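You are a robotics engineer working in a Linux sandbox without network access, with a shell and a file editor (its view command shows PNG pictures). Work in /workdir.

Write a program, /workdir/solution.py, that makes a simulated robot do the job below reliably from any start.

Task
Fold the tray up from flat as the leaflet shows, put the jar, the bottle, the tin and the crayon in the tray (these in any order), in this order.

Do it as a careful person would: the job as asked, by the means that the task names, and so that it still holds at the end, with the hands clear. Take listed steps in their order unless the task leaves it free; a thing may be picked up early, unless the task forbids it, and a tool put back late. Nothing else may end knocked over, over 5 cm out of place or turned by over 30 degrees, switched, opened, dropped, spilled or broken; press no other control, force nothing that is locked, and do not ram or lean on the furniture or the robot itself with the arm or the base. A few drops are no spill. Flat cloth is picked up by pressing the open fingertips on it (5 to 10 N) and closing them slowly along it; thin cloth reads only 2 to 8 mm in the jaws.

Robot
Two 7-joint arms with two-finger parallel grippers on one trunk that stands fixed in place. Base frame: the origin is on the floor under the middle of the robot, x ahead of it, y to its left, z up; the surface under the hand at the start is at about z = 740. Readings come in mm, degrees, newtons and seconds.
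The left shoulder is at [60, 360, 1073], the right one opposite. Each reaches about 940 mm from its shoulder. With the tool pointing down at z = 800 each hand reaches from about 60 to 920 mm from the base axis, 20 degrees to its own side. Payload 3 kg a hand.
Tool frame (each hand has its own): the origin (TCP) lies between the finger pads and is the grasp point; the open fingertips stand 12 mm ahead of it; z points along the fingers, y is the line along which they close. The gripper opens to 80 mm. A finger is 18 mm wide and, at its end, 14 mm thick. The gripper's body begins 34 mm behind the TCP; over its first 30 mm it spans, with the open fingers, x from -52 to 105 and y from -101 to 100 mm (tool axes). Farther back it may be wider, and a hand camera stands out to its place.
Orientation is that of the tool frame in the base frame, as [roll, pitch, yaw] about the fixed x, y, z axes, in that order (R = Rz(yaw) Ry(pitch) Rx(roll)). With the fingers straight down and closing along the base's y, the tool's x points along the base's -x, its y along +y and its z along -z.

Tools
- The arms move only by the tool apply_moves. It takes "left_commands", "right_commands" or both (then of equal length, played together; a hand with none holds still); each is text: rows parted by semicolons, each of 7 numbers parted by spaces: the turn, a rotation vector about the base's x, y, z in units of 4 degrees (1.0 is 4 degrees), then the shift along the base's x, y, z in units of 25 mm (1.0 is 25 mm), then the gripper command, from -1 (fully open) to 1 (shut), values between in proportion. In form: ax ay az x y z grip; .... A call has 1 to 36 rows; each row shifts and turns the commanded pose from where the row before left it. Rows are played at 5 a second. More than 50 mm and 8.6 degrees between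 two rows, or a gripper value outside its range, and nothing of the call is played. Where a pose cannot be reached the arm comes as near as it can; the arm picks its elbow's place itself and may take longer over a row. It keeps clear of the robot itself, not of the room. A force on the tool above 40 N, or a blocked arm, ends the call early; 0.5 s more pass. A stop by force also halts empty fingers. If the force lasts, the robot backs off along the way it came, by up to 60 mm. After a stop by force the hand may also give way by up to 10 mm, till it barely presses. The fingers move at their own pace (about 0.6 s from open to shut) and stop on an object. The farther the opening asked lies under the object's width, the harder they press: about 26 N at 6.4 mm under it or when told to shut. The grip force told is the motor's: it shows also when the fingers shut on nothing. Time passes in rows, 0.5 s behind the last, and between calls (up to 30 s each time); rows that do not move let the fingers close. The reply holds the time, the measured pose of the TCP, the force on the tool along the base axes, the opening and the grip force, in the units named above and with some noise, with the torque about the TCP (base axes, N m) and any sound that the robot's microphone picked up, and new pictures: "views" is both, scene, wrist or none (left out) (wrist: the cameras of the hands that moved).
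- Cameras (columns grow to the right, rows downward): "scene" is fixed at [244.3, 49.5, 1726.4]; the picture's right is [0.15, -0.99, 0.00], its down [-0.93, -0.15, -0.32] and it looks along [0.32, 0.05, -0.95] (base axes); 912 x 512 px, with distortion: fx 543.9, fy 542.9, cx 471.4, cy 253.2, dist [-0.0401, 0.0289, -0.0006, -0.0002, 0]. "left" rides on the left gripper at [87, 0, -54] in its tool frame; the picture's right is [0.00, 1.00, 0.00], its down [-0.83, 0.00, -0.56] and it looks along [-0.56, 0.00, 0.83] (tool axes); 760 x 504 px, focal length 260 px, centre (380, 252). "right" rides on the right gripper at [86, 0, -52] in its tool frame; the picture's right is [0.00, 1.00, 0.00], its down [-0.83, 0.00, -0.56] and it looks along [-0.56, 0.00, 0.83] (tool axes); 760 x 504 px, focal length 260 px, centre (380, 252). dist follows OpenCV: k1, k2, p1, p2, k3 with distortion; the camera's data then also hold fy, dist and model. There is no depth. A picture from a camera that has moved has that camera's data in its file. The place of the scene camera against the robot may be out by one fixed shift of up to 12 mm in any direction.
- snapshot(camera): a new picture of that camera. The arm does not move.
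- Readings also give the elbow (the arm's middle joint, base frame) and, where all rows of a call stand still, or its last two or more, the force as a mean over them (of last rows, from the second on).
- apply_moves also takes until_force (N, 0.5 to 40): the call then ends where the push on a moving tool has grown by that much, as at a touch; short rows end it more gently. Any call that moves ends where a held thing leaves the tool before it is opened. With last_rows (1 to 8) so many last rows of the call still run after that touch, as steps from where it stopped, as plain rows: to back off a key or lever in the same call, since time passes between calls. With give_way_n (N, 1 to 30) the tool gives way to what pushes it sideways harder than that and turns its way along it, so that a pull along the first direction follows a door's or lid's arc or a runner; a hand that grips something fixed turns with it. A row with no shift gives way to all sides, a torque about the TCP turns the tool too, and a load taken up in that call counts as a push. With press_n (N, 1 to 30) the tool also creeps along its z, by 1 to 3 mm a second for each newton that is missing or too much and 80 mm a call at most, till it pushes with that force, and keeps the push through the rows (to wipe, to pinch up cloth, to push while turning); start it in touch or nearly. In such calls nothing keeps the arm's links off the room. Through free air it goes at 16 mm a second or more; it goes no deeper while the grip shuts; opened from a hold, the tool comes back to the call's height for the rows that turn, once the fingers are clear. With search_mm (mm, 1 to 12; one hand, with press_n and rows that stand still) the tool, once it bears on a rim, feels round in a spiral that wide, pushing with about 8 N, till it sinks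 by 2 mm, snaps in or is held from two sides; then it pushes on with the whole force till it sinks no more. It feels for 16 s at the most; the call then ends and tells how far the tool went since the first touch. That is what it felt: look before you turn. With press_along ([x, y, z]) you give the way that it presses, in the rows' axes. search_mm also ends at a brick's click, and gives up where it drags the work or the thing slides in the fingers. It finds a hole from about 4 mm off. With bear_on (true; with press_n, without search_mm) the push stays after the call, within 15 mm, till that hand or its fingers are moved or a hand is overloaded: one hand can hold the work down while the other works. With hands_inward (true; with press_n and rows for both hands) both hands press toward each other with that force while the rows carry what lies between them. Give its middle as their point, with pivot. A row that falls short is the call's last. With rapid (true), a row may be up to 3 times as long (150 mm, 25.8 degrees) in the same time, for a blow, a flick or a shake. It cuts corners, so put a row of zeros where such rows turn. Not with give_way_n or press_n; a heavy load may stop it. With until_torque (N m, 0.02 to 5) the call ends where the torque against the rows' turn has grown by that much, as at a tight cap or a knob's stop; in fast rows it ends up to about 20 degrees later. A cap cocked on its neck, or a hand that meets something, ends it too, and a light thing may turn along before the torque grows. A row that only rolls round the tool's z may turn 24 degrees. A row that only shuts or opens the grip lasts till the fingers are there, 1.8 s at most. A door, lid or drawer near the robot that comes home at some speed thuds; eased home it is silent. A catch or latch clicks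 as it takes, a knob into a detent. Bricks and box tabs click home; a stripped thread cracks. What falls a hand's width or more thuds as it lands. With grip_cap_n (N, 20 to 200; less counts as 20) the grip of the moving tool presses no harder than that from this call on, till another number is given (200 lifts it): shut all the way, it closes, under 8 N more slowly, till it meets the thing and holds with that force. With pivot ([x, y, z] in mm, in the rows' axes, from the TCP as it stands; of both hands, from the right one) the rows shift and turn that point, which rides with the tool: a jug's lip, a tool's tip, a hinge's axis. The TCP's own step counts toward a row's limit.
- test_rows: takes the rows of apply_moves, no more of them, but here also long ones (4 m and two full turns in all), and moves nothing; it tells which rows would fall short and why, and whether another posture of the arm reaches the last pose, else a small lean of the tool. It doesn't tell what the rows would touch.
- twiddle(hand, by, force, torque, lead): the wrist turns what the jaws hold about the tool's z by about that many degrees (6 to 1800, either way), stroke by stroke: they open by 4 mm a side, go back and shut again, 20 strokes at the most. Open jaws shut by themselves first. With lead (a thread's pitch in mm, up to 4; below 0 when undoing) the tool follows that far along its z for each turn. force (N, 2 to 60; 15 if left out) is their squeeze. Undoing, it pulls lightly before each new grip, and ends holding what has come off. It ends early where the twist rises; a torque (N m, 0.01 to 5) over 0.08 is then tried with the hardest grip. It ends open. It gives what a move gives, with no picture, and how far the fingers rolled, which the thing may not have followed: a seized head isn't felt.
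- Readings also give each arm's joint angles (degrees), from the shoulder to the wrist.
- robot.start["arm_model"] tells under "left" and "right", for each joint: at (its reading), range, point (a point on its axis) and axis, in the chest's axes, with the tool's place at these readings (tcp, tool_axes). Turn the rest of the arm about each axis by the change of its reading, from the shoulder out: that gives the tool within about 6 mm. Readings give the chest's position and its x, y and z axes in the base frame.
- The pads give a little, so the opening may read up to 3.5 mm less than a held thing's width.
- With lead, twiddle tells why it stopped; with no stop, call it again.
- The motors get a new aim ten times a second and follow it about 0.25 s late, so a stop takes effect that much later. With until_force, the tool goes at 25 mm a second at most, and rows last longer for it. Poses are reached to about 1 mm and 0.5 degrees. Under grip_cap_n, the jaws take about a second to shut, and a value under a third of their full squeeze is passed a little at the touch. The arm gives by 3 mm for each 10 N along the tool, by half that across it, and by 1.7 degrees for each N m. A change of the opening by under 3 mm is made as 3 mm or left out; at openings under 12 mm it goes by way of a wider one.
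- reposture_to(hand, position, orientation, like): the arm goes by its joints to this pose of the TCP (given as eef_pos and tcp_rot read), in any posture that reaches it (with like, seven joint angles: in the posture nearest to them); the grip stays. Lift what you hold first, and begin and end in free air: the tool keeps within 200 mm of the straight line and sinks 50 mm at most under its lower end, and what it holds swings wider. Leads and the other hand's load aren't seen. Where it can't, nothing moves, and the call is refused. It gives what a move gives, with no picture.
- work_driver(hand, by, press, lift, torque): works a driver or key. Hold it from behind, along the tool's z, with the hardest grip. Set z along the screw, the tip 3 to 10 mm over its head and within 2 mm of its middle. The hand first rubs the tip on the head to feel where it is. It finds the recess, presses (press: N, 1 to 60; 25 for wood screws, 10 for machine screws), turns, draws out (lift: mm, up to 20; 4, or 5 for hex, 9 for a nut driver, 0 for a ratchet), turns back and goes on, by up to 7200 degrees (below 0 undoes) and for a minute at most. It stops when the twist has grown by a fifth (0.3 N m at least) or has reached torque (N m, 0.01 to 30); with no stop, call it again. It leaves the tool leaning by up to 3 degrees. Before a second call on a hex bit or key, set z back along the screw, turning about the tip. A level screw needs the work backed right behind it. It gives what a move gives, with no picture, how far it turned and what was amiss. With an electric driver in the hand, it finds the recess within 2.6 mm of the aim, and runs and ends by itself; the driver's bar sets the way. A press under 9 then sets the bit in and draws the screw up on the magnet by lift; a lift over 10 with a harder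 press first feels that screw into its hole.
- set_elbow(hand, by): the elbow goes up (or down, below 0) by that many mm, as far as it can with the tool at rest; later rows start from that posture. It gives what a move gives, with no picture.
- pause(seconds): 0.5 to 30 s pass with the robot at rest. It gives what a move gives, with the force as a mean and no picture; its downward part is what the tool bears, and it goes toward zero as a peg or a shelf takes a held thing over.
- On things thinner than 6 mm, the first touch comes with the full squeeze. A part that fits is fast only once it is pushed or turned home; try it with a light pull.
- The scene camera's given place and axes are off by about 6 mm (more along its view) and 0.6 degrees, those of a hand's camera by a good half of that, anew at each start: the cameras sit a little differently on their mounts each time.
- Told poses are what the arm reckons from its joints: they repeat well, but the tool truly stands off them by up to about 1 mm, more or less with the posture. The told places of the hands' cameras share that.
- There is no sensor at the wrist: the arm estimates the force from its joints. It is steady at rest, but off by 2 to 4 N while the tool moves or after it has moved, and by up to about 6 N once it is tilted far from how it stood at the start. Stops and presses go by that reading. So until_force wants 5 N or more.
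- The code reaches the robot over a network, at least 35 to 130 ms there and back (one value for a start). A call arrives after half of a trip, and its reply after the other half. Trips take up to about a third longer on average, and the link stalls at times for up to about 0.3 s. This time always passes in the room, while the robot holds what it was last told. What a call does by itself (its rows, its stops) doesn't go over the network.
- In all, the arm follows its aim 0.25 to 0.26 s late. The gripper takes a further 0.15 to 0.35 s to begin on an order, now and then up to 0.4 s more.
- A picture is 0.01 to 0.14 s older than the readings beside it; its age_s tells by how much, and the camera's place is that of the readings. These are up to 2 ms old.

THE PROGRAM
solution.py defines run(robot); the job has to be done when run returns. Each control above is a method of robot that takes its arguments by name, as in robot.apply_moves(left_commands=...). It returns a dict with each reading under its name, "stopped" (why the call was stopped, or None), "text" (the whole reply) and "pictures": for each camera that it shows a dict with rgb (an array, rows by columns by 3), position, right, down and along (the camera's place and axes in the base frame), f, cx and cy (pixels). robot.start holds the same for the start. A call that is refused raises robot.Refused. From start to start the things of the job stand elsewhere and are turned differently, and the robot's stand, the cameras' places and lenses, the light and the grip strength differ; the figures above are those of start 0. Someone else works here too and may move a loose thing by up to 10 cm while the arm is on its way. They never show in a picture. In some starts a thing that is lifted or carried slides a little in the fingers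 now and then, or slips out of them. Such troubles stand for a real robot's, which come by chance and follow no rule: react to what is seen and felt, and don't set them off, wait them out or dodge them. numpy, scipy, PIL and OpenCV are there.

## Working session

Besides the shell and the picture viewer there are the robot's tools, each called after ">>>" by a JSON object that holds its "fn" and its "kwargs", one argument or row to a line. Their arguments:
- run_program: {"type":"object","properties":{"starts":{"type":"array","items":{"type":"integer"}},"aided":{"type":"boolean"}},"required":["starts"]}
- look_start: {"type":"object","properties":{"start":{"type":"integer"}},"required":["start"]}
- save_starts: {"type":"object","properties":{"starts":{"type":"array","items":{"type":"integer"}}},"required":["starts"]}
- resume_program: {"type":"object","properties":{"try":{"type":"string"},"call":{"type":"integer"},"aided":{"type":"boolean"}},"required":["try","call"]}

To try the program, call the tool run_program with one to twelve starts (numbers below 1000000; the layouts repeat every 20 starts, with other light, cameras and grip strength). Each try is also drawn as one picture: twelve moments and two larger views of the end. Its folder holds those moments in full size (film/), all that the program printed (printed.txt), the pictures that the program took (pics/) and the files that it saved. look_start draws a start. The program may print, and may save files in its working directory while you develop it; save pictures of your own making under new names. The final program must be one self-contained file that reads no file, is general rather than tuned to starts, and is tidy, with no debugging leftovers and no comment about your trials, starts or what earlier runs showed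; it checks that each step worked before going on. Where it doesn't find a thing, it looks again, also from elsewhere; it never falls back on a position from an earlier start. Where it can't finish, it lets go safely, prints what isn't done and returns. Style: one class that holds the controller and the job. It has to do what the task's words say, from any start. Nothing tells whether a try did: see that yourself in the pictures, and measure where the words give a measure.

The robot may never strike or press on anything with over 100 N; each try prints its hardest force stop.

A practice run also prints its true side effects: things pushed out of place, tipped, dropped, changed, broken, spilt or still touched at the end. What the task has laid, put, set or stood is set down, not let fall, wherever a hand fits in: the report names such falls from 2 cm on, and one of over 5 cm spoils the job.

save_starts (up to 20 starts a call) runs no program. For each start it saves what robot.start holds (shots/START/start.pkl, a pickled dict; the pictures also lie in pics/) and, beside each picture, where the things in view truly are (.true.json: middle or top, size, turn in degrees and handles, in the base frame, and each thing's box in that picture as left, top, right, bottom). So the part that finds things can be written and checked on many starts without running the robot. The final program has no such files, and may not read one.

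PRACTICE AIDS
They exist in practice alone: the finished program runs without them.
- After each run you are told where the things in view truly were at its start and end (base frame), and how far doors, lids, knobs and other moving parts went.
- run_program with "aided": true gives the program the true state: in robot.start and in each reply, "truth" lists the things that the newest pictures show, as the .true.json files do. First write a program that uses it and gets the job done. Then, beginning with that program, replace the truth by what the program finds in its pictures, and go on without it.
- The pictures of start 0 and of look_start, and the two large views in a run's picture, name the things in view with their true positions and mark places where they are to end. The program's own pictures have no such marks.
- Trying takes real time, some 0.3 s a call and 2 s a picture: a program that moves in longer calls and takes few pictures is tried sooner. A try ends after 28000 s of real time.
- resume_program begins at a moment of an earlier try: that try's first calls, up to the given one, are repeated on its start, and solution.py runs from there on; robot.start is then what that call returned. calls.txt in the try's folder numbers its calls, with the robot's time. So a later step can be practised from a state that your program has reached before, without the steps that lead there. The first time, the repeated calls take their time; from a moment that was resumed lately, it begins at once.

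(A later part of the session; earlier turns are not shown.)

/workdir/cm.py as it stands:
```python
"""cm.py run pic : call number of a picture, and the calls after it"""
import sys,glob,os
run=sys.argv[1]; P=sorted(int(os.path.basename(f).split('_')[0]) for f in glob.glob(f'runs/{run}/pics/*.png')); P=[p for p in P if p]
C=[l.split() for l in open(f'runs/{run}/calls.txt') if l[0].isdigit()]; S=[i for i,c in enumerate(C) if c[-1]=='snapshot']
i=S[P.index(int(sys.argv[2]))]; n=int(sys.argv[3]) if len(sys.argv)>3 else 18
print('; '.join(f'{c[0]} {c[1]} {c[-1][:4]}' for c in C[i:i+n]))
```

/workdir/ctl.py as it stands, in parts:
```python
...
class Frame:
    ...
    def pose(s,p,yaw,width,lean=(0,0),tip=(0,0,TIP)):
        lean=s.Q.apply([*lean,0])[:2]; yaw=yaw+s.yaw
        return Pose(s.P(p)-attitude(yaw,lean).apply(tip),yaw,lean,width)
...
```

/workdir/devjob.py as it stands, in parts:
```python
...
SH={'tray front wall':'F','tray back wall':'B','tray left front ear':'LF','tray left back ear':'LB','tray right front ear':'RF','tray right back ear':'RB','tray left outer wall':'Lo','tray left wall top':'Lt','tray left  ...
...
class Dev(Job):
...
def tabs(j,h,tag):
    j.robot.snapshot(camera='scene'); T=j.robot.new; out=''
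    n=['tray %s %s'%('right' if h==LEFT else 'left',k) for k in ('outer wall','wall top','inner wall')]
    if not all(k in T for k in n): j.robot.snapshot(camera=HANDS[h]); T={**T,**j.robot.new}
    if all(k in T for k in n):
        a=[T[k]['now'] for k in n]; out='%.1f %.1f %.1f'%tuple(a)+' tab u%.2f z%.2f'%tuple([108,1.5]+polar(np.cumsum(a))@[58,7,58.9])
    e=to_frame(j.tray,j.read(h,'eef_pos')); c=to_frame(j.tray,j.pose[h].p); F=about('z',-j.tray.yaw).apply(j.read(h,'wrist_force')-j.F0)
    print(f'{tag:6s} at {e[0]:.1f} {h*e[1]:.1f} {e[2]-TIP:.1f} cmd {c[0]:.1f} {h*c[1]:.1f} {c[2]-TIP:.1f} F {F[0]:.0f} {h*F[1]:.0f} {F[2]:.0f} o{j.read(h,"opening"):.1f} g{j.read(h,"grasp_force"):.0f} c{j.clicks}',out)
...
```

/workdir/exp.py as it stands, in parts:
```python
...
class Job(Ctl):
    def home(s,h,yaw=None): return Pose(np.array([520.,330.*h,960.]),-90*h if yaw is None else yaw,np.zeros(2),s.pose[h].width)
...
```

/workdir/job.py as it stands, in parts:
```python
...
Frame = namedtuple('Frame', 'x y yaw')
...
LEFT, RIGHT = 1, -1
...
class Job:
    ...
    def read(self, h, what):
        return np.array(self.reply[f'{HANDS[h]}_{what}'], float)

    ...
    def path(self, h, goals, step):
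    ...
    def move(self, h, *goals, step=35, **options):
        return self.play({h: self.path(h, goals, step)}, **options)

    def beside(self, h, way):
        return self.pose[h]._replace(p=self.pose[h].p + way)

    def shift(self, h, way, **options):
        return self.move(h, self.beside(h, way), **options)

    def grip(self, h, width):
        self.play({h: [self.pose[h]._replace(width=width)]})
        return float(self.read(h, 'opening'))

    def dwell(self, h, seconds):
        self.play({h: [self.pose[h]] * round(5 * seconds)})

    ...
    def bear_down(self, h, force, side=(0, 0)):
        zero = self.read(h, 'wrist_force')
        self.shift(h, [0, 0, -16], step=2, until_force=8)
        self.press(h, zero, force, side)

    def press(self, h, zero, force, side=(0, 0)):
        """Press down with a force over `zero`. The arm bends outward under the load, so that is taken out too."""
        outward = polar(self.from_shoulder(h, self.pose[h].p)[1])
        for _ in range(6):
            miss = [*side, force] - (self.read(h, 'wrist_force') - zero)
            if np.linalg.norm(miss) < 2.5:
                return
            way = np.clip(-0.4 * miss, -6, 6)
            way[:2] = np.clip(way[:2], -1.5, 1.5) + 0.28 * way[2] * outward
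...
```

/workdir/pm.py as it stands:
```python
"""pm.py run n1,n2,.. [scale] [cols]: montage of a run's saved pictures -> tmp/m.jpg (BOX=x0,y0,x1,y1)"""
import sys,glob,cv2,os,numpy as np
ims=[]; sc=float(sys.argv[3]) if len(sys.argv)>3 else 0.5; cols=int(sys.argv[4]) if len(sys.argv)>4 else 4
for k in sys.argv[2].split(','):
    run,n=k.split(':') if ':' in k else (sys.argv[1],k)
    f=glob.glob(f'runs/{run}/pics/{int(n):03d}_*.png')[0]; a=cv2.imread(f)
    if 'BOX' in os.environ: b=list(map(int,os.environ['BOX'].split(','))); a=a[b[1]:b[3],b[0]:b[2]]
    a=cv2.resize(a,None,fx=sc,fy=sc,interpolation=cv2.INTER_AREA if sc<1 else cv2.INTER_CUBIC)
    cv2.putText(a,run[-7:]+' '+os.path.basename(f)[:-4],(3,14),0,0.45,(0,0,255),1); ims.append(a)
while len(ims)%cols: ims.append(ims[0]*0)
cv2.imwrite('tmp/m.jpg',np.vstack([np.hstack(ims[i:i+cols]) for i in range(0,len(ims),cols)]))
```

```bash
cd /workdir && python3 pm.py 061_start60 482,506,061_start62:51,061_start62:82,061_start65:619,061_start65:652,061_start67:51,061_start67:79,061_start53:51,061_start53:82,061_start55:450,061_start55:483 0.5 4; python3 cm.py 061_start65 295 110
```

```text
254 486.2 snap; 255 489.3 repo; 256 490.9 appl; 257 494.3 repo; 258 495.8 appl; 259 498.2 appl; 260 499.2 appl; 261 500.0 appl; 262 500.9 appl; 263 502.7 appl; 264 504.9 repo; 265 506.5 appl; 266 508.1 appl; 267 514.6 appl; 268 518.7 appl; 269 520.9 appl; 270 522.1 appl; 271 524.3 appl; 272 525.5 appl; 273 526.9 appl; 274 529.1 appl; 275 530.2 appl; 276 531.6 appl; 277 533.8 appl; 278 535.4 appl; 279 536.8 appl; 280 539.0 appl; 281 540.5 appl; 282 541.5 appl; 283 542.3 appl; 284 543.1 appl; 285 544.0 appl; 286 546.6 appl; 287 547.4 appl; 288 548.2 appl; 289 549.0 appl; 290 551.7 appl; 291 552.5 appl; 292 555.2 appl; 293 556.0 appl; 294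 557.2 appl; 295 558.6 appl; 296 560.8 appl; 297 562.1 appl; 298 563.5 appl; 299 565.8 appl; 300 567.2 appl; 301 568.2 appl; 302 569.0 appl; 303 571.7 appl; 304 572.5 appl; 305 575.1 appl; 306 576.0 appl; 307 578.6 appl; 308 579.4 appl; 309 580.5 appl; 310 581.9 appl; 311 584.2 appl; 312 585.7 appl; 313 587.3 appl; 314 589.5 appl; 315 590.9 appl; 316 591.9 appl; 317 592.8 appl; 318 595.4 appl; 319 596.2 appl; 320 598.8 appl; 321 599.6 appl; 322 602.3 appl; 323 603.1 appl; 324 604.3 appl; 325 605.8 appl; 326 608.0 appl; 327 609.5 appl; 328 610.5 appl; 329 611.3 appl; 330 614.0 appl; 331 614.8 appl; 332 617.4 appl; 333 618.2 appl; 334 620.9 appl; 335 621.7 appl; 336 623.4 appl; 337 624.9 appl; 338 627.1 appl; 339 628.5 appl; 340 629.5 appl; 341 630.4 appl; 342 633.0 appl; 343 634.3 appl; 344 635.3 appl; 345 636.2 appl; 346 637.8 appl; 347 640.7 appl; 348 642.0 appl; 349 643.4 appl; 350 646.8 repo; 351 647.8 appl; 352 649.1 appl; 353 652.8 repo; 354 653.8 appl; 355 653.9 snap; 356 657.0 repo; 357 657.9 appl; 358 661.4 repo; 359 662.5 appl; 360 662.6 snap; 361 666.1 repo; 362 668.1 appl; 363 670.6 repo
```

View /workdir/tmp/m.jpg

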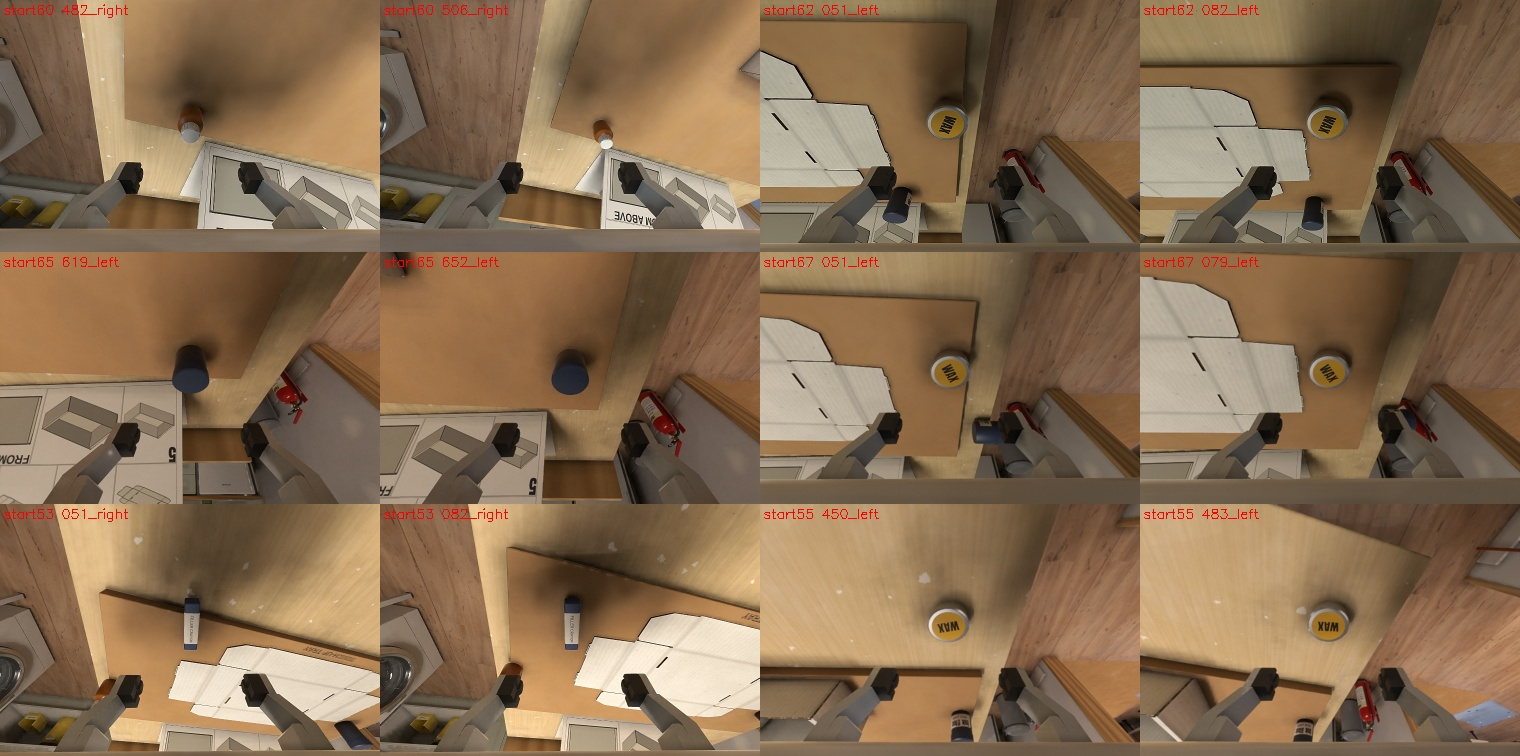

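```bash
cd /workdir && cp job.py job_v3.py && cat >> devjob.py <<'E'
def true_tray(j):
    j.robot.snapshot(camera='scene'); j.robot.snapshot(camera='left'); j.robot.snapshot(camera='right'); T=j.robot.T
    a,b=(np.array(T[f'tray {s} outer wall']['pivot'][:2]) for s in ('right','left')); d=a-b
    return Frame(*(a+b)/2,np.degrees(np.arctan2(d[1],d[0]))-90)
def walls(j): return ' '.join(f"{SH[n]}={j.robot.T[n]['now']:.1f}" for n in SH if n in j.robot.T and SH[n] in ('F','B','RF','RB'))
E
cat > solution.py <<'E'
import sys; sys.path.insert(0,'/workdir')
from devjob import *
class D(Dev):
    def press(s,h,z,f,*a):
        super().press(h,z,f,*a); tabs(s,h,f'p{f}')
    def press_home(s,h):
        tabs(s,h,'pre'); print('   ',walls(s)); r=super().press_home(h); print('   ',walls(s)); return r
def run(robot):
    j=D(robot); h=LEFT; j.tray=true_tray(j); print(j.tray, j.pose[h], j.robot.T['tray right outer wall']['pivot']); j.F0=j.read(h,'wrist_force')
    tabs(j,h,'start'); home=j.pose[h]._replace(width=10)
    for ease in (0.6,0.4,0.8)*2:
        p=j.grip(h,0); j.grip(h,p+ease); j.dwell(h,1.6)
        if j.read(h,'opening')<p+1.1 and j.read(h,'grasp_force')<12:
            if j.press_home(h): break
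            j.move(h,home._replace(width=p+ease))
        else: print('skip',p,j.read(h,'opening'),j.read(h,'grasp_force'))
E
```

```text
(no output)
```

>>> {"fn": "resume_program", "kwargs": {
  "try": "061_start65",
  "call": 277,
  "aided": true
}}

```text
start 65: the program ran to its end; ended at 594 s after 52 calls; force stops 0; side effects: touch up right roll is still touched; picture: runs/062_start65/film.png
truly, at the start (base frame, mm): tray middle [695.0, 131.0, 759.0], turned -92.0 degrees; jar middle [855.0, 385.0, 784.0], turned 117.0 degrees; tray inside top [699.0, 131.0, 761.0], turned -92.0 degrees; bottle middle [810.0, -141.0, 784.0], turned -49.0 degrees; tin middle [575.0, 374.0, 770.0], turned -93.0 degrees; crayon middle [542.0, -140.0, 767.0], turned -59.0 degrees; tray left front ear middle [606.0, 269.0, 759.0], turned to 0.0 degrees (shut 90.0, open 0.0); tray left wall top middle [702.0, 301.0, 759.0], turned to 0.0 degrees (shut 90.0, open 0.0); tray right front ear middle [595.0, 0.0, 759.0], turned to 0.0 degrees (shut 90.0, open 0.0); tray left outer wall middle [700.0, 268.0, 759.0], turned to 0.0 degrees (shut 90.0, open 0.0); tray left inner wall middle [703.0, 332.0, 759.0], turned to 0.0 degrees (shut 90.0, open 0.0); tray right inner wall middle [687.0, -71.0, 759.0], turned to 0.0 degrees (shut 90.0, open 0.0); tray front wall middle [599.0, 135.0, 759.0], turned to 0.0 degrees (shut 90.0, open 0.0); tray right wall top middle [688.0, -39.0, 759.0], turned to 0.0 degrees (shut 90.0, open 0.0); tray right outer wall middle [689.0, -6.0, 759.0], turned to 0.0 degrees (shut 90.0, open 0.0); tray left back ear middle [794.0, 262.0, 759.0], turned to 0.0 degrees (shut 90.0, open 0.0)
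truly, at the end (base frame, mm): tray middle [581.0, 136.0, 759.0], turned 88.0 degrees; jar middle [855.0, 385.0, 784.0], turned 117.0 degrees; tray inside top [577.0, 136.0, 761.0], turned 88.0 degrees; bottle middle [810.0, -141.0, 784.0], turned -49.0 degrees; tin middle [457.0, 431.0, 752.0], turned -96.0 degrees; crayon middle [432.0, -148.0, 749.0], turned 177.0 degrees; tray right inner wall middle [584.0, 237.0, 789.0], turned to 91.4 degrees (shut 90.0, open 0.0); tray right outer wall middle [584.0, 244.0, 789.0], turned to 90.4 degrees (shut 90.0, open 0.0); tray right wall top middle [584.0, 240.0, 817.0], turned to 89.0 degrees (shut 90.0, open 0.0); tray right back ear middle [546.0, 242.0, 788.0], turned to 90.0 degrees (shut 90.0, open 0.0); tray left back ear middle [540.0, 29.0, 788.0], turned to 84.8 degrees (shut 90.0, open 0.0); tray left front ear middle [615.0, 28.0, 788.0], turned to 86.5 degrees (shut 90.0, open 0.0); tray left outer wall middle [577.0, -2.0, 760.0], turned to -0.0 degrees (shut 90.0, open 0.0); tray back wall middle [513.0, 138.0, 789.0], turned to 87.9 degrees (shut 90.0, open 0.0); tray front wall middle [648.0, 134.0, 789.0], turned to 87.9 degrees (shut 90.0, open 0.0); tray left wall top middle [576.0, -34.0, 760.0], turned to 0.1 degrees (shut 90.0, open 0.0)
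truly, parts that move: tray left front ear turns from 90 (shut) to 0 (open) degrees: 0 at the start, -21.4 to 148.1 on the way, 86.5 at the end; tray left wall top turns from 90 (shut) to 0 (open) degrees: 0 at the start, 0 to 0.1 on the way, 0.1 at the end; tray right front ear turns from 90 (shut) to 0 (open) degrees: 0 at the start, -21.4 to 147.7 on the way, 89.6 at the end; tray left outer wall turns from 90 (shut) to 0 (open) degrees: 0 at the start, 0 to 0.5 on the way, -0 at the end; tray left inner wall turns from 90 (shut) to 0 (open) degrees: 0 at the start, 0 to 0 on the way, -0 at the end; tray right inner wall turns from 90 (shut) to 0 (open) degrees: 0 at the start, 0 to 114.5 on the way, 91.4 at the end; tray front wall turns from 90 (shut) to 0 (open) degrees: 0 at the start, 0 to 143.9 on the way, 87.9 at the end; tray right wall top turns from 90 (shut) to 0 (open) degrees: 0 at the start, 0 to 89 on the way, 89 at the end
Frame(x=np.float64(581.0), y=np.float64(135.5), yaw=np.float64(-1.5838115708619398)) Pose(p=array([582.5, 239.7, 789.9]), yaw=np.float64(-1.7005236005034874), lean=array([-0.3,  0.2]), width=array(10.3)) [584.0, 244.0, 759.0]
start  at -1.4 104.2 19.3 cmd -1.4 104.2 19.3 F 0 0 0 o10.3 g2 c0 89.9 68.0 110.4 tab u99.87 z3.26
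pre    at -1.4 104.1 19.4 cmd -1.4 104.2 19.3 F 0 -0 -0 o10.1 g2 c0 89.9 67.2 111.3 tab u100.01 z3.35
    F=84.9 B=83.7 RF=89.6 RB=89.6
p20    at -1.0 104.4 16.2 cmd -3.5 105.2 6.8 F 0 0 20 o10.6 g2 c0 89.8 70.3 108.1 tab u99.77 z3.01
p24    at -1.0 104.4 16.2 cmd -3.9 105.5 5.3 F -1 1 23 o10.6 g2 c0 89.8 70.3 108.1 tab u99.77 z3.01
p27    at -1.0 104.4 16.2 cmd -4.7 105.9 3.6 F 1 -1 26 o10.6 g2 c0 89.8 70.3 108.1 tab u99.77 z3.01
    F=84.9 B=83.7 RF=89.6 RB=89.6
pre    at -1.8 104.9 19.0 cmd -1.4 104.2 19.3 F -1 2 0 o10.1 g2 c0 90.0 65.2 113.3 tab u100.10 z3.56
    F=84.8 B=83.7 RF=89.6 RB=89.7
p20    at -1.2 104.6 16.2 cmd -3.3 105.5 8.1 F -2 3 19 o10.6 g3 c0 89.8 70.3 108.3 tab u99.98 z3.01
p24    at -1.2 104.6 16.2 cmd -3.6 105.3 4.5 F -2 3 25 o10.6 g2 c0 89.8 70.3 108.3 tab u99.98 z3.01
p27    at -1.1 104.6 16.2 cmd -4.4 105.7 3.5 F -1 3 27 o10.6 g2 c0 89.8 70.3 108.3 tab u99.98 z3.01
    F=84.8 B=83.7 RF=89.6 RB=89.6
skip 9.1 10.3 1.6
pre    at -1.7 104.5 19.4 cmd -1.4 104.2 19.3 F -1 3 0 o10.1 g2 c0 90.0 65.6 113.1 tab u100.29 z3.51
    F=84.8 B=83.7 RF=89.6 RB=89.7
p20    at -1.2 104.8 15.7 cmd -4.0 104.4 6.7 F 0 3 19 o10.6 g3 c0 89.9 78.9 100.2 tab u100.21 z1.97
p28    at -1.4 103.3 14.2 cmd -4.3 104.0 2.2 F -1 3 26 o15.6 g0 c2 90.4 89.0 91.4 tab u101.42 z0.68
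    F=87.9 B=87.9 RF=89.6 RB=90.0
```

```bash
cd /workdir && cat > solution.py <<'E'
import sys; sys.path.insert(0,'/workdir')
from devjob import *
def run(robot):
    j=Dev(robot); h=LEFT; j.tray=true_tray(j); j.F0=j.read(h,'wrist_force')
    p=j.grip(h,0); j.grip(h,p+1.6); j.dwell(h,1.6); tabs(j,h,'start')
    zero=j.read(h,'wrist_force'); j.shift(h,[0,0,-6],step=1.5)
    for force in (20,24,27):
        j.press(h,zero,force); j.dwell(h,2); tabs(j,h,f'p{force}')
        if j.clicks>=2: break
        j.grip(h,0); tabs(j,h,'shut'); j.grip(h,p+1.6); tabs(j,h,'eased')
    j.move(h, j.beside(h, [0, 0, -1.2])._replace(width=16)); j.press(h,zero,28); j.dwell(h,1); tabs(j,h,'end')
E
```

```text
(no output)
```

>>> {"fn": "resume_program", "kwargs": {
  "try": "061_start65",
  "call": 277,
  "aided": true
}}

```text
start 65: the program ran to its end; ended at 558 s after 23 calls; force stops 0; side effects: touch up right roll is still touched; picture: runs/063_start65/film.png
truly, at the start (base frame, mm): tray middle [695.0, 131.0, 759.0], turned -92.0 degrees; jar middle [855.0, 385.0, 784.0], turned 117.0 degrees; tray inside top [699.0, 131.0, 761.0], turned -92.0 degrees; bottle middle [810.0, -141.0, 784.0], turned -49.0 degrees; tin middle [575.0, 374.0, 770.0], turned -93.0 degrees; crayon middle [542.0, -140.0, 767.0], turned -59.0 degrees; tray left front ear middle [606.0, 269.0, 759.0], turned to 0.0 degrees (shut 90.0, open 0.0); tray left wall top middle [702.0, 301.0, 759.0], turned to 0.0 degrees (shut 90.0, open 0.0); tray right front ear middle [595.0, 0.0, 759.0], turned to 0.0 degrees (shut 90.0, open 0.0); tray left outer wall middle [700.0, 268.0, 759.0], turned to 0.0 degrees (shut 90.0, open 0.0); tray left inner wall middle [703.0, 332.0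, 759.0], turned to 0.0 degrees (shut 90.0, open 0.0); tray right inner wall middle [687.0, -71.0, 759.0], turned to 0.0 degrees (shut 90.0, open 0.0); tray front wall middle [599.0, 135.0, 759.0], turned to 0.0 degrees (shut 90.0, open 0.0); tray right wall top middle [688.0, -39.0, 759.0], turned to 0.0 degrees (shut 90.0, open 0.0); tray right outer wall middle [689.0, -6.0, 759.0], turned to 0.0 degrees (shut 90.0, open 0.0); tray left back ear middle [794.0, 262.0, 759.0], turned to 0.0 degrees (shut 90.0, open 0.0)
truly, at the end (base frame, mm): tray middle [582.0, 136.0, 760.0], turned 88.0 degrees; jar middle [855.0, 385.0, 784.0], turned 117.0 degrees; tray inside top [578.0, 136.0, 761.0], turned 88.0 degrees; bottle middle [810.0, -141.0, 784.0], turned -49.0 degrees; tin middle [457.0, 431.0, 752.0], turned -96.0 degrees; crayon middle [432.0, -148.0, 749.0], turned 177.0 degrees; tray right inner wall middle [584.0, 238.0, 789.0], turned to 89.8 degrees (shut 90.0, open 0.0); tray right outer wall middle [585.0, 244.0, 789.0], turned to 90.0 degrees (shut 90.0, open 0.0); tray right wall top middle [584.0, 241.0, 817.0], turned to 90.7 degrees (shut 90.0, open 0.0); tray right back ear middle [547.0, 242.0, 788.0], turned to 89.6 degrees (shut 90.0, open 0.0); tray left back ear middle [541.0, 30.0, 789.0], turned to 85.1 degrees (shut 90.0, open 0.0); tray left front ear middle [616.0, 29.0, 789.0], turned to 86.8 degrees (shut 90.0, open 0.0); tray left outer wall middle [578.0, -1.0, 760.0], turned to 0.0 degrees (shut 90.0, open 0.0); tray back wall middle [514.0, 138.0, 789.0], turned to 87.8 degrees (shut 90.0, open 0.0); tray front wall middle [649.0, 134.0, 789.0], turned to 87.8 degrees (shut 90.0, open 0.0); tray left wall top middle [577.0, -34.0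, 760.0], turned to 0.0 degrees (shut 90.0, open 0.0)
truly, parts that move: tray left front ear turns from 90 (shut) to 0 (open) degrees: 0 at the start, 0 to 87 on the way, 86.8 at the end; tray left wall top turns from 90 (shut) to 0 (open) degrees: 0 at the start, 0 to 0 on the way, 0 at the end; tray right front ear turns from 90 (shut) to 0 (open) degrees: 0 at the start, 0 to 0 on the way, 0 at the end; tray left outer wall turns from 90 (shut) to 0 (open) degrees: 0 at the start, 0 to 0 on the way, 0 at the end; tray left inner wall turns from 90 (shut) to 0 (open) degrees: 0 at the start, 0 to 0 on the way, 0 at the end; tray right inner wall turns from 90 (shut) to 0 (open) degrees: 0 at the start, 0 to 111.4 on the way, 89.8 at the end; tray front wall turns from 90 (shut) to 0 (open) degrees: 0 at the start, 0 to 87.8 on the way, 87.8 at the end; tray right wall top turns from 90 (shut) to 0 (open) degrees: 0 at the start, 0 to 90.7 on the way, 90.7 at the end
start  at -1.2 104.2 19.6 cmd -1.4 104.2 19.3 F -1 0 -0 o10.8 g2 c0 89.9 66.4 111.4 tab u99.33 z3.46
p20    at -1.1 104.5 16.2 cmd -3.3 104.8 7.6 F -0 0 18 o11.0 g2 c0 89.8 70.4 107.6 tab u99.36 z3.01
shut   at -1.2 104.9 16.2 cmd -3.3 104.8 7.6 F -1 1 18 o10.1 g16 c0 89.9 71.9 108.3 tab u101.55 z2.79
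eased  at -1.2 105.3 16.4 cmd -3.3 104.8 7.6 F -1 1 0 o10.3 g0 c0 89.8 71.6 107.4 tab u100.33 z2.85
p24    at -1.0 105.1 14.3 cmd -3.9 105.2 2.4 F -1 2 24 o11.3 g2 c2 89.6 90.2 90.2 tab u101.40 z0.62
end    at -0.6 104.4 14.0 cmd -3.9 105.2 1.2 F -3 0 28 o16.3 g0 c2 90.0 90.7 89.8 tab u101.51 z0.52
```

```bash
cd /workdir && python3 - <<'E'
s=open('job.py').read()
def rep(a,b):
    global s
    assert s.count(a)==1,a
    s=s.replace(a,b)
rep("""        zero = self.read(h, 'wrist_force')
        self.shift(h, [0, 0, -6], step=1.5)
        for force in (20, 24, 27):
            self.press(h, zero, force)
            self.dwell(h, 2)
            if self.clicks >= 2:
                self.move(h, self.beside(h, [0, 0, -1.2])._replace(width=16))
                self.press(h, zero, 28)
                self.dwell(h, 1)
                return True
        return False
""","""        zero, eased = self.read(h, 'wrist_force'), self.pose[h].width
        self.shift(h, [0, 0, -6], step=1.5)
        for force in (20, 22, 24, 26):
            self.press(h, zero, force)
            self.dwell(h, 2)
            if self.clicks >= 2:
                self.move(h, self.beside(h, [0, 0, -1.2])._replace(width=16))
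                self.press(h, zero, 28)
                self.dwell(h, 1)
                return True
            self.grip(h, 0)  # this draws tabs that stub on the floor along it into their slots
            self.move(h, self.beside(h, [0, 0, -1.2])._replace(width=eased))
        return False
""")
open('job.py','w').write(s)
E
cat > solution.py <<'E'
import sys; sys.path.insert(0,'/workdir')
from devjob import *
class D(Dev):
    def press(s,h,z,f,*a):
        tabs(s,h,'pre'); super().press(h,z,f,*a); tabs(s,h,f'p{f}')
def run(robot):
    j=D(robot); h=LEFT; j.tray=true_tray(j); j.F0=j.read(h,'wrist_force')
    p=j.grip(h,0); j.grip(h,p+1.3); j.dwell(h,1.6); print(j.press_home(h)); tabs(j,h,'end')
E
```

```text
(no output)
```

>>> {"fn": "resume_program", "kwargs": {
  "try": "061_start65",
  "call": 277,
  "aided": true
}}

```text
start 65: the program ran to its end; ended at 567 s after 33 calls; force stops 0; side effects: touch up right side is still touched; touch up right inner is still touched; touch up right roll is still touched; picture: runs/064_start65/film.png
truly, at the start (base frame, mm): tray middle [695.0, 131.0, 759.0], turned -92.0 degrees; jar middle [855.0, 385.0, 784.0], turned 117.0 degrees; tray inside top [699.0, 131.0, 761.0], turned -92.0 degrees; bottle middle [810.0, -141.0, 784.0], turned -49.0 degrees; tin middle [575.0, 374.0, 770.0], turned -93.0 degrees; crayon middle [542.0, -140.0, 767.0], turned -59.0 degrees; tray left front ear middle [606.0, 269.0, 759.0], turned to 0.0 degrees (shut 90.0, open 0.0); tray left wall top middle [702.0, 301.0, 759.0], turned to 0.0 degrees (shut 90.0, open 0.0); tray right front ear middle [595.0, 0.0, 759.0], turned to 0.0 degrees (shut 90.0, open 0.0); tray left outer wall middle [700.0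, 268.0, 759.0], turned to 0.0 degrees (shut 90.0, open 0.0); tray left inner wall middle [703.0, 332.0, 759.0], turned to 0.0 degrees (shut 90.0, open 0.0); tray right inner wall middle [687.0, -71.0, 759.0], turned to 0.0 degrees (shut 90.0, open 0.0); tray front wall middle [599.0, 135.0, 759.0], turned to 0.0 degrees (shut 90.0, open 0.0); tray right wall top middle [688.0, -39.0, 759.0], turned to 0.0 degrees (shut 90.0, open 0.0); tray right outer wall middle [689.0, -6.0, 759.0], turned to 0.0 degrees (shut 90.0, open 0.0); tray left back ear middle [794.0, 262.0, 759.0], turned to 0.0 degrees (shut 90.0, open 0.0)
truly, at the end (base frame, mm): tray middle [581.0, 136.0, 759.0], turned 88.0 degrees; jar middle [855.0, 385.0, 784.0], turned 117.0 degrees; tray inside top [577.0, 136.0, 761.0], turned 88.0 degrees; bottle middle [810.0, -141.0, 784.0], turned -49.0 degrees; tin middle [457.0, 431.0, 752.0], turned -96.0 degrees; crayon middle [432.0, -148.0, 749.0], turned 177.0 degrees; tray right outer wall middle [585.0, 244.0, 789.0], turned to 89.8 degrees (shut 90.0, open 0.0); tray right inner wall middle [584.0, 237.0, 791.0], turned to 108.2 degrees (shut 90.0, open 0.0); tray right wall top middle [584.0, 241.0, 819.0], turned to 70.3 degrees (shut 90.0, open 0.0); tray right back ear middle [545.0, 242.0, 790.0], turned to 89.6 degrees (shut 90.0, open 0.0); tray left back ear middle [538.0, 30.0, 790.0], turned to 85.1 degrees (shut 90.0, open 0.0); tray left front ear middle [618.0, 28.0, 790.0], turned to 86.8 degrees (shut 90.0, open 0.0); tray left outer wall middle [577.0, -2.0, 759.0], turned to -0.0 degrees (shut 90.0, open 0.0); tray back wall middle [512.0, 138.0, 788.0], turned to 83.7 degrees (shut 90.0, open 0.0); tray front wall middle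 [650.0, 134.0, 788.0], turned to 84.8 degrees (shut 90.0, open 0.0); tray left wall top middle [576.0, -34.0, 760.0], turned to 0.0 degrees (shut 90.0, open 0.0)
truly, parts that move: tray left front ear turns from 90 (shut) to 0 (open) degrees: 0 at the start, 0 to 87 on the way, 86.8 at the end; tray left wall top turns from 90 (shut) to 0 (open) degrees: 0 at the start, 0 to 0 on the way, 0 at the end; tray right front ear turns from 90 (shut) to 0 (open) degrees: 0 at the start, 0 to 0 on the way, 0 at the end; tray left outer wall turns from 90 (shut) to 0 (open) degrees: 0 at the start, 0 to 0 on the way, -0 at the end; tray left inner wall turns from 90 (shut) to 0 (open) degrees: 0 at the start, 0 to 0 on the way, 0 at the end; tray right inner wall turns from 90 (shut) to 0 (open) degrees: 0 at the start, 0 to 111.4 on the way, 108.2 at the end; tray front wall turns from 90 (shut) to 0 (open) degrees: 0 at the start, 0 to 84.9 on the way, 84.8 at the end; tray right wall top turns from 90 (shut) to 0 (open) degrees: 0 at the start, 0 to 70.5 on the way, 70.3 at the end
pre    at -1.1 104.3 16.5 cmd -1.4 104.2 13.3 F 1 2 7 o11.3 g2 c0 89.8 69.5 108.0 tab u98.88 z3.14
p20    at -1.0 104.3 16.2 cmd -2.3 105.4 8.3 F -1 1 18 o11.3 g2 c0 89.7 70.5 107.0 tab u98.84 z3.04
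pre    at -1.0 104.5 16.2 cmd -2.3 105.4 7.1 F -2 1 21 o11.0 g1 c0 89.8 70.4 107.7 tab u99.46 z3.01
p22    at -1.0 104.5 16.2 cmd -3.3 105.9 6.9 F 1 1 20 o11.0 g1 c0 89.8 70.4 107.7 tab u99.46 z3.01
pre    at -1.0 104.6 16.2 cmd -3.3 105.9 5.7 F -0 1 22 o10.8 g1 c0 89.8 70.4 107.9 tab u99.66 z3.00
p24    at -1.0 104.6 16.2 cmd -3.3 105.9 5.7 F -0 1 22 o10.8 g1 c0 89.8 70.4 107.9 tab u99.66 z3.00
pre    at -0.9 104.6 16.2 cmd -3.3 105.9 4.5 F -2 1 27 o10.8 g1 c0 89.8 70.4 107.9 tab u99.66 z3.00
p26    at -0.9 104.6 16.2 cmd -4.0 106.1 4.6 F 1 2 26 o10.8 g1 c0 89.8 70.4 107.9 tab u99.66 z3.00
False
end    at -0.8 104.7 16.2 cmd -4.0 106.1 3.4 F 0 2 28 o10.6 g0 c0 89.8 70.3 108.2 tab u99.87 z3.01
```

```bash
cd /workdir && ls && cat solution.py && diff job.py job_v3.py
```

```text
__pycache__
cm.py
ctl.py
dev.py
devjob.py
drv.py
exp.py
exp2.py
exp3.py
job.py
job_v1.py
job_v2.py
job_v3.py
lv.py
mont.py
pics
pm.py
runs
shots
sight.py
solution.py
start0
t1.py
t10.py
t11.py
t12.py
t13.py
t14.py
t15.py
t2.py
t3.py
t4.py
t5.py
t6.py
t7.py
t8.py
t9.py
tmp
vis.py
import sys; sys.path.insert(0,'/workdir')
from devjob import *
class D(Dev):
    def press(s,h,z,f,*a):
        tabs(s,h,'pre'); super().press(h,z,f,*a); tabs(s,h,f'p{f}')
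def run(robot):
    j=D(robot); h=LEFT; j.tray=true_tray(j); j.F0=j.read(h,'wrist_force')
    p=j.grip(h,0); j.grip(h,p+1.3); j.dwell(h,1.6); print(j.press_home(h)); tabs(j,h,'end')
1034c1034
<         zero, eased = self.read(h, 'wrist_force'), self.pose[h].width
---
>         zero = self.read(h, 'wrist_force')
1036c1036
<         for force in (20, 22, 24, 26):
---
>         for force in (20, 24, 27):
1044,1045d1043
<             self.grip(h, 0)  # this draws tabs that stub on the floor along it into their slots
<             self.move(h, self.beside(h, [0, 0, -1.2])._replace(width=eased))
```

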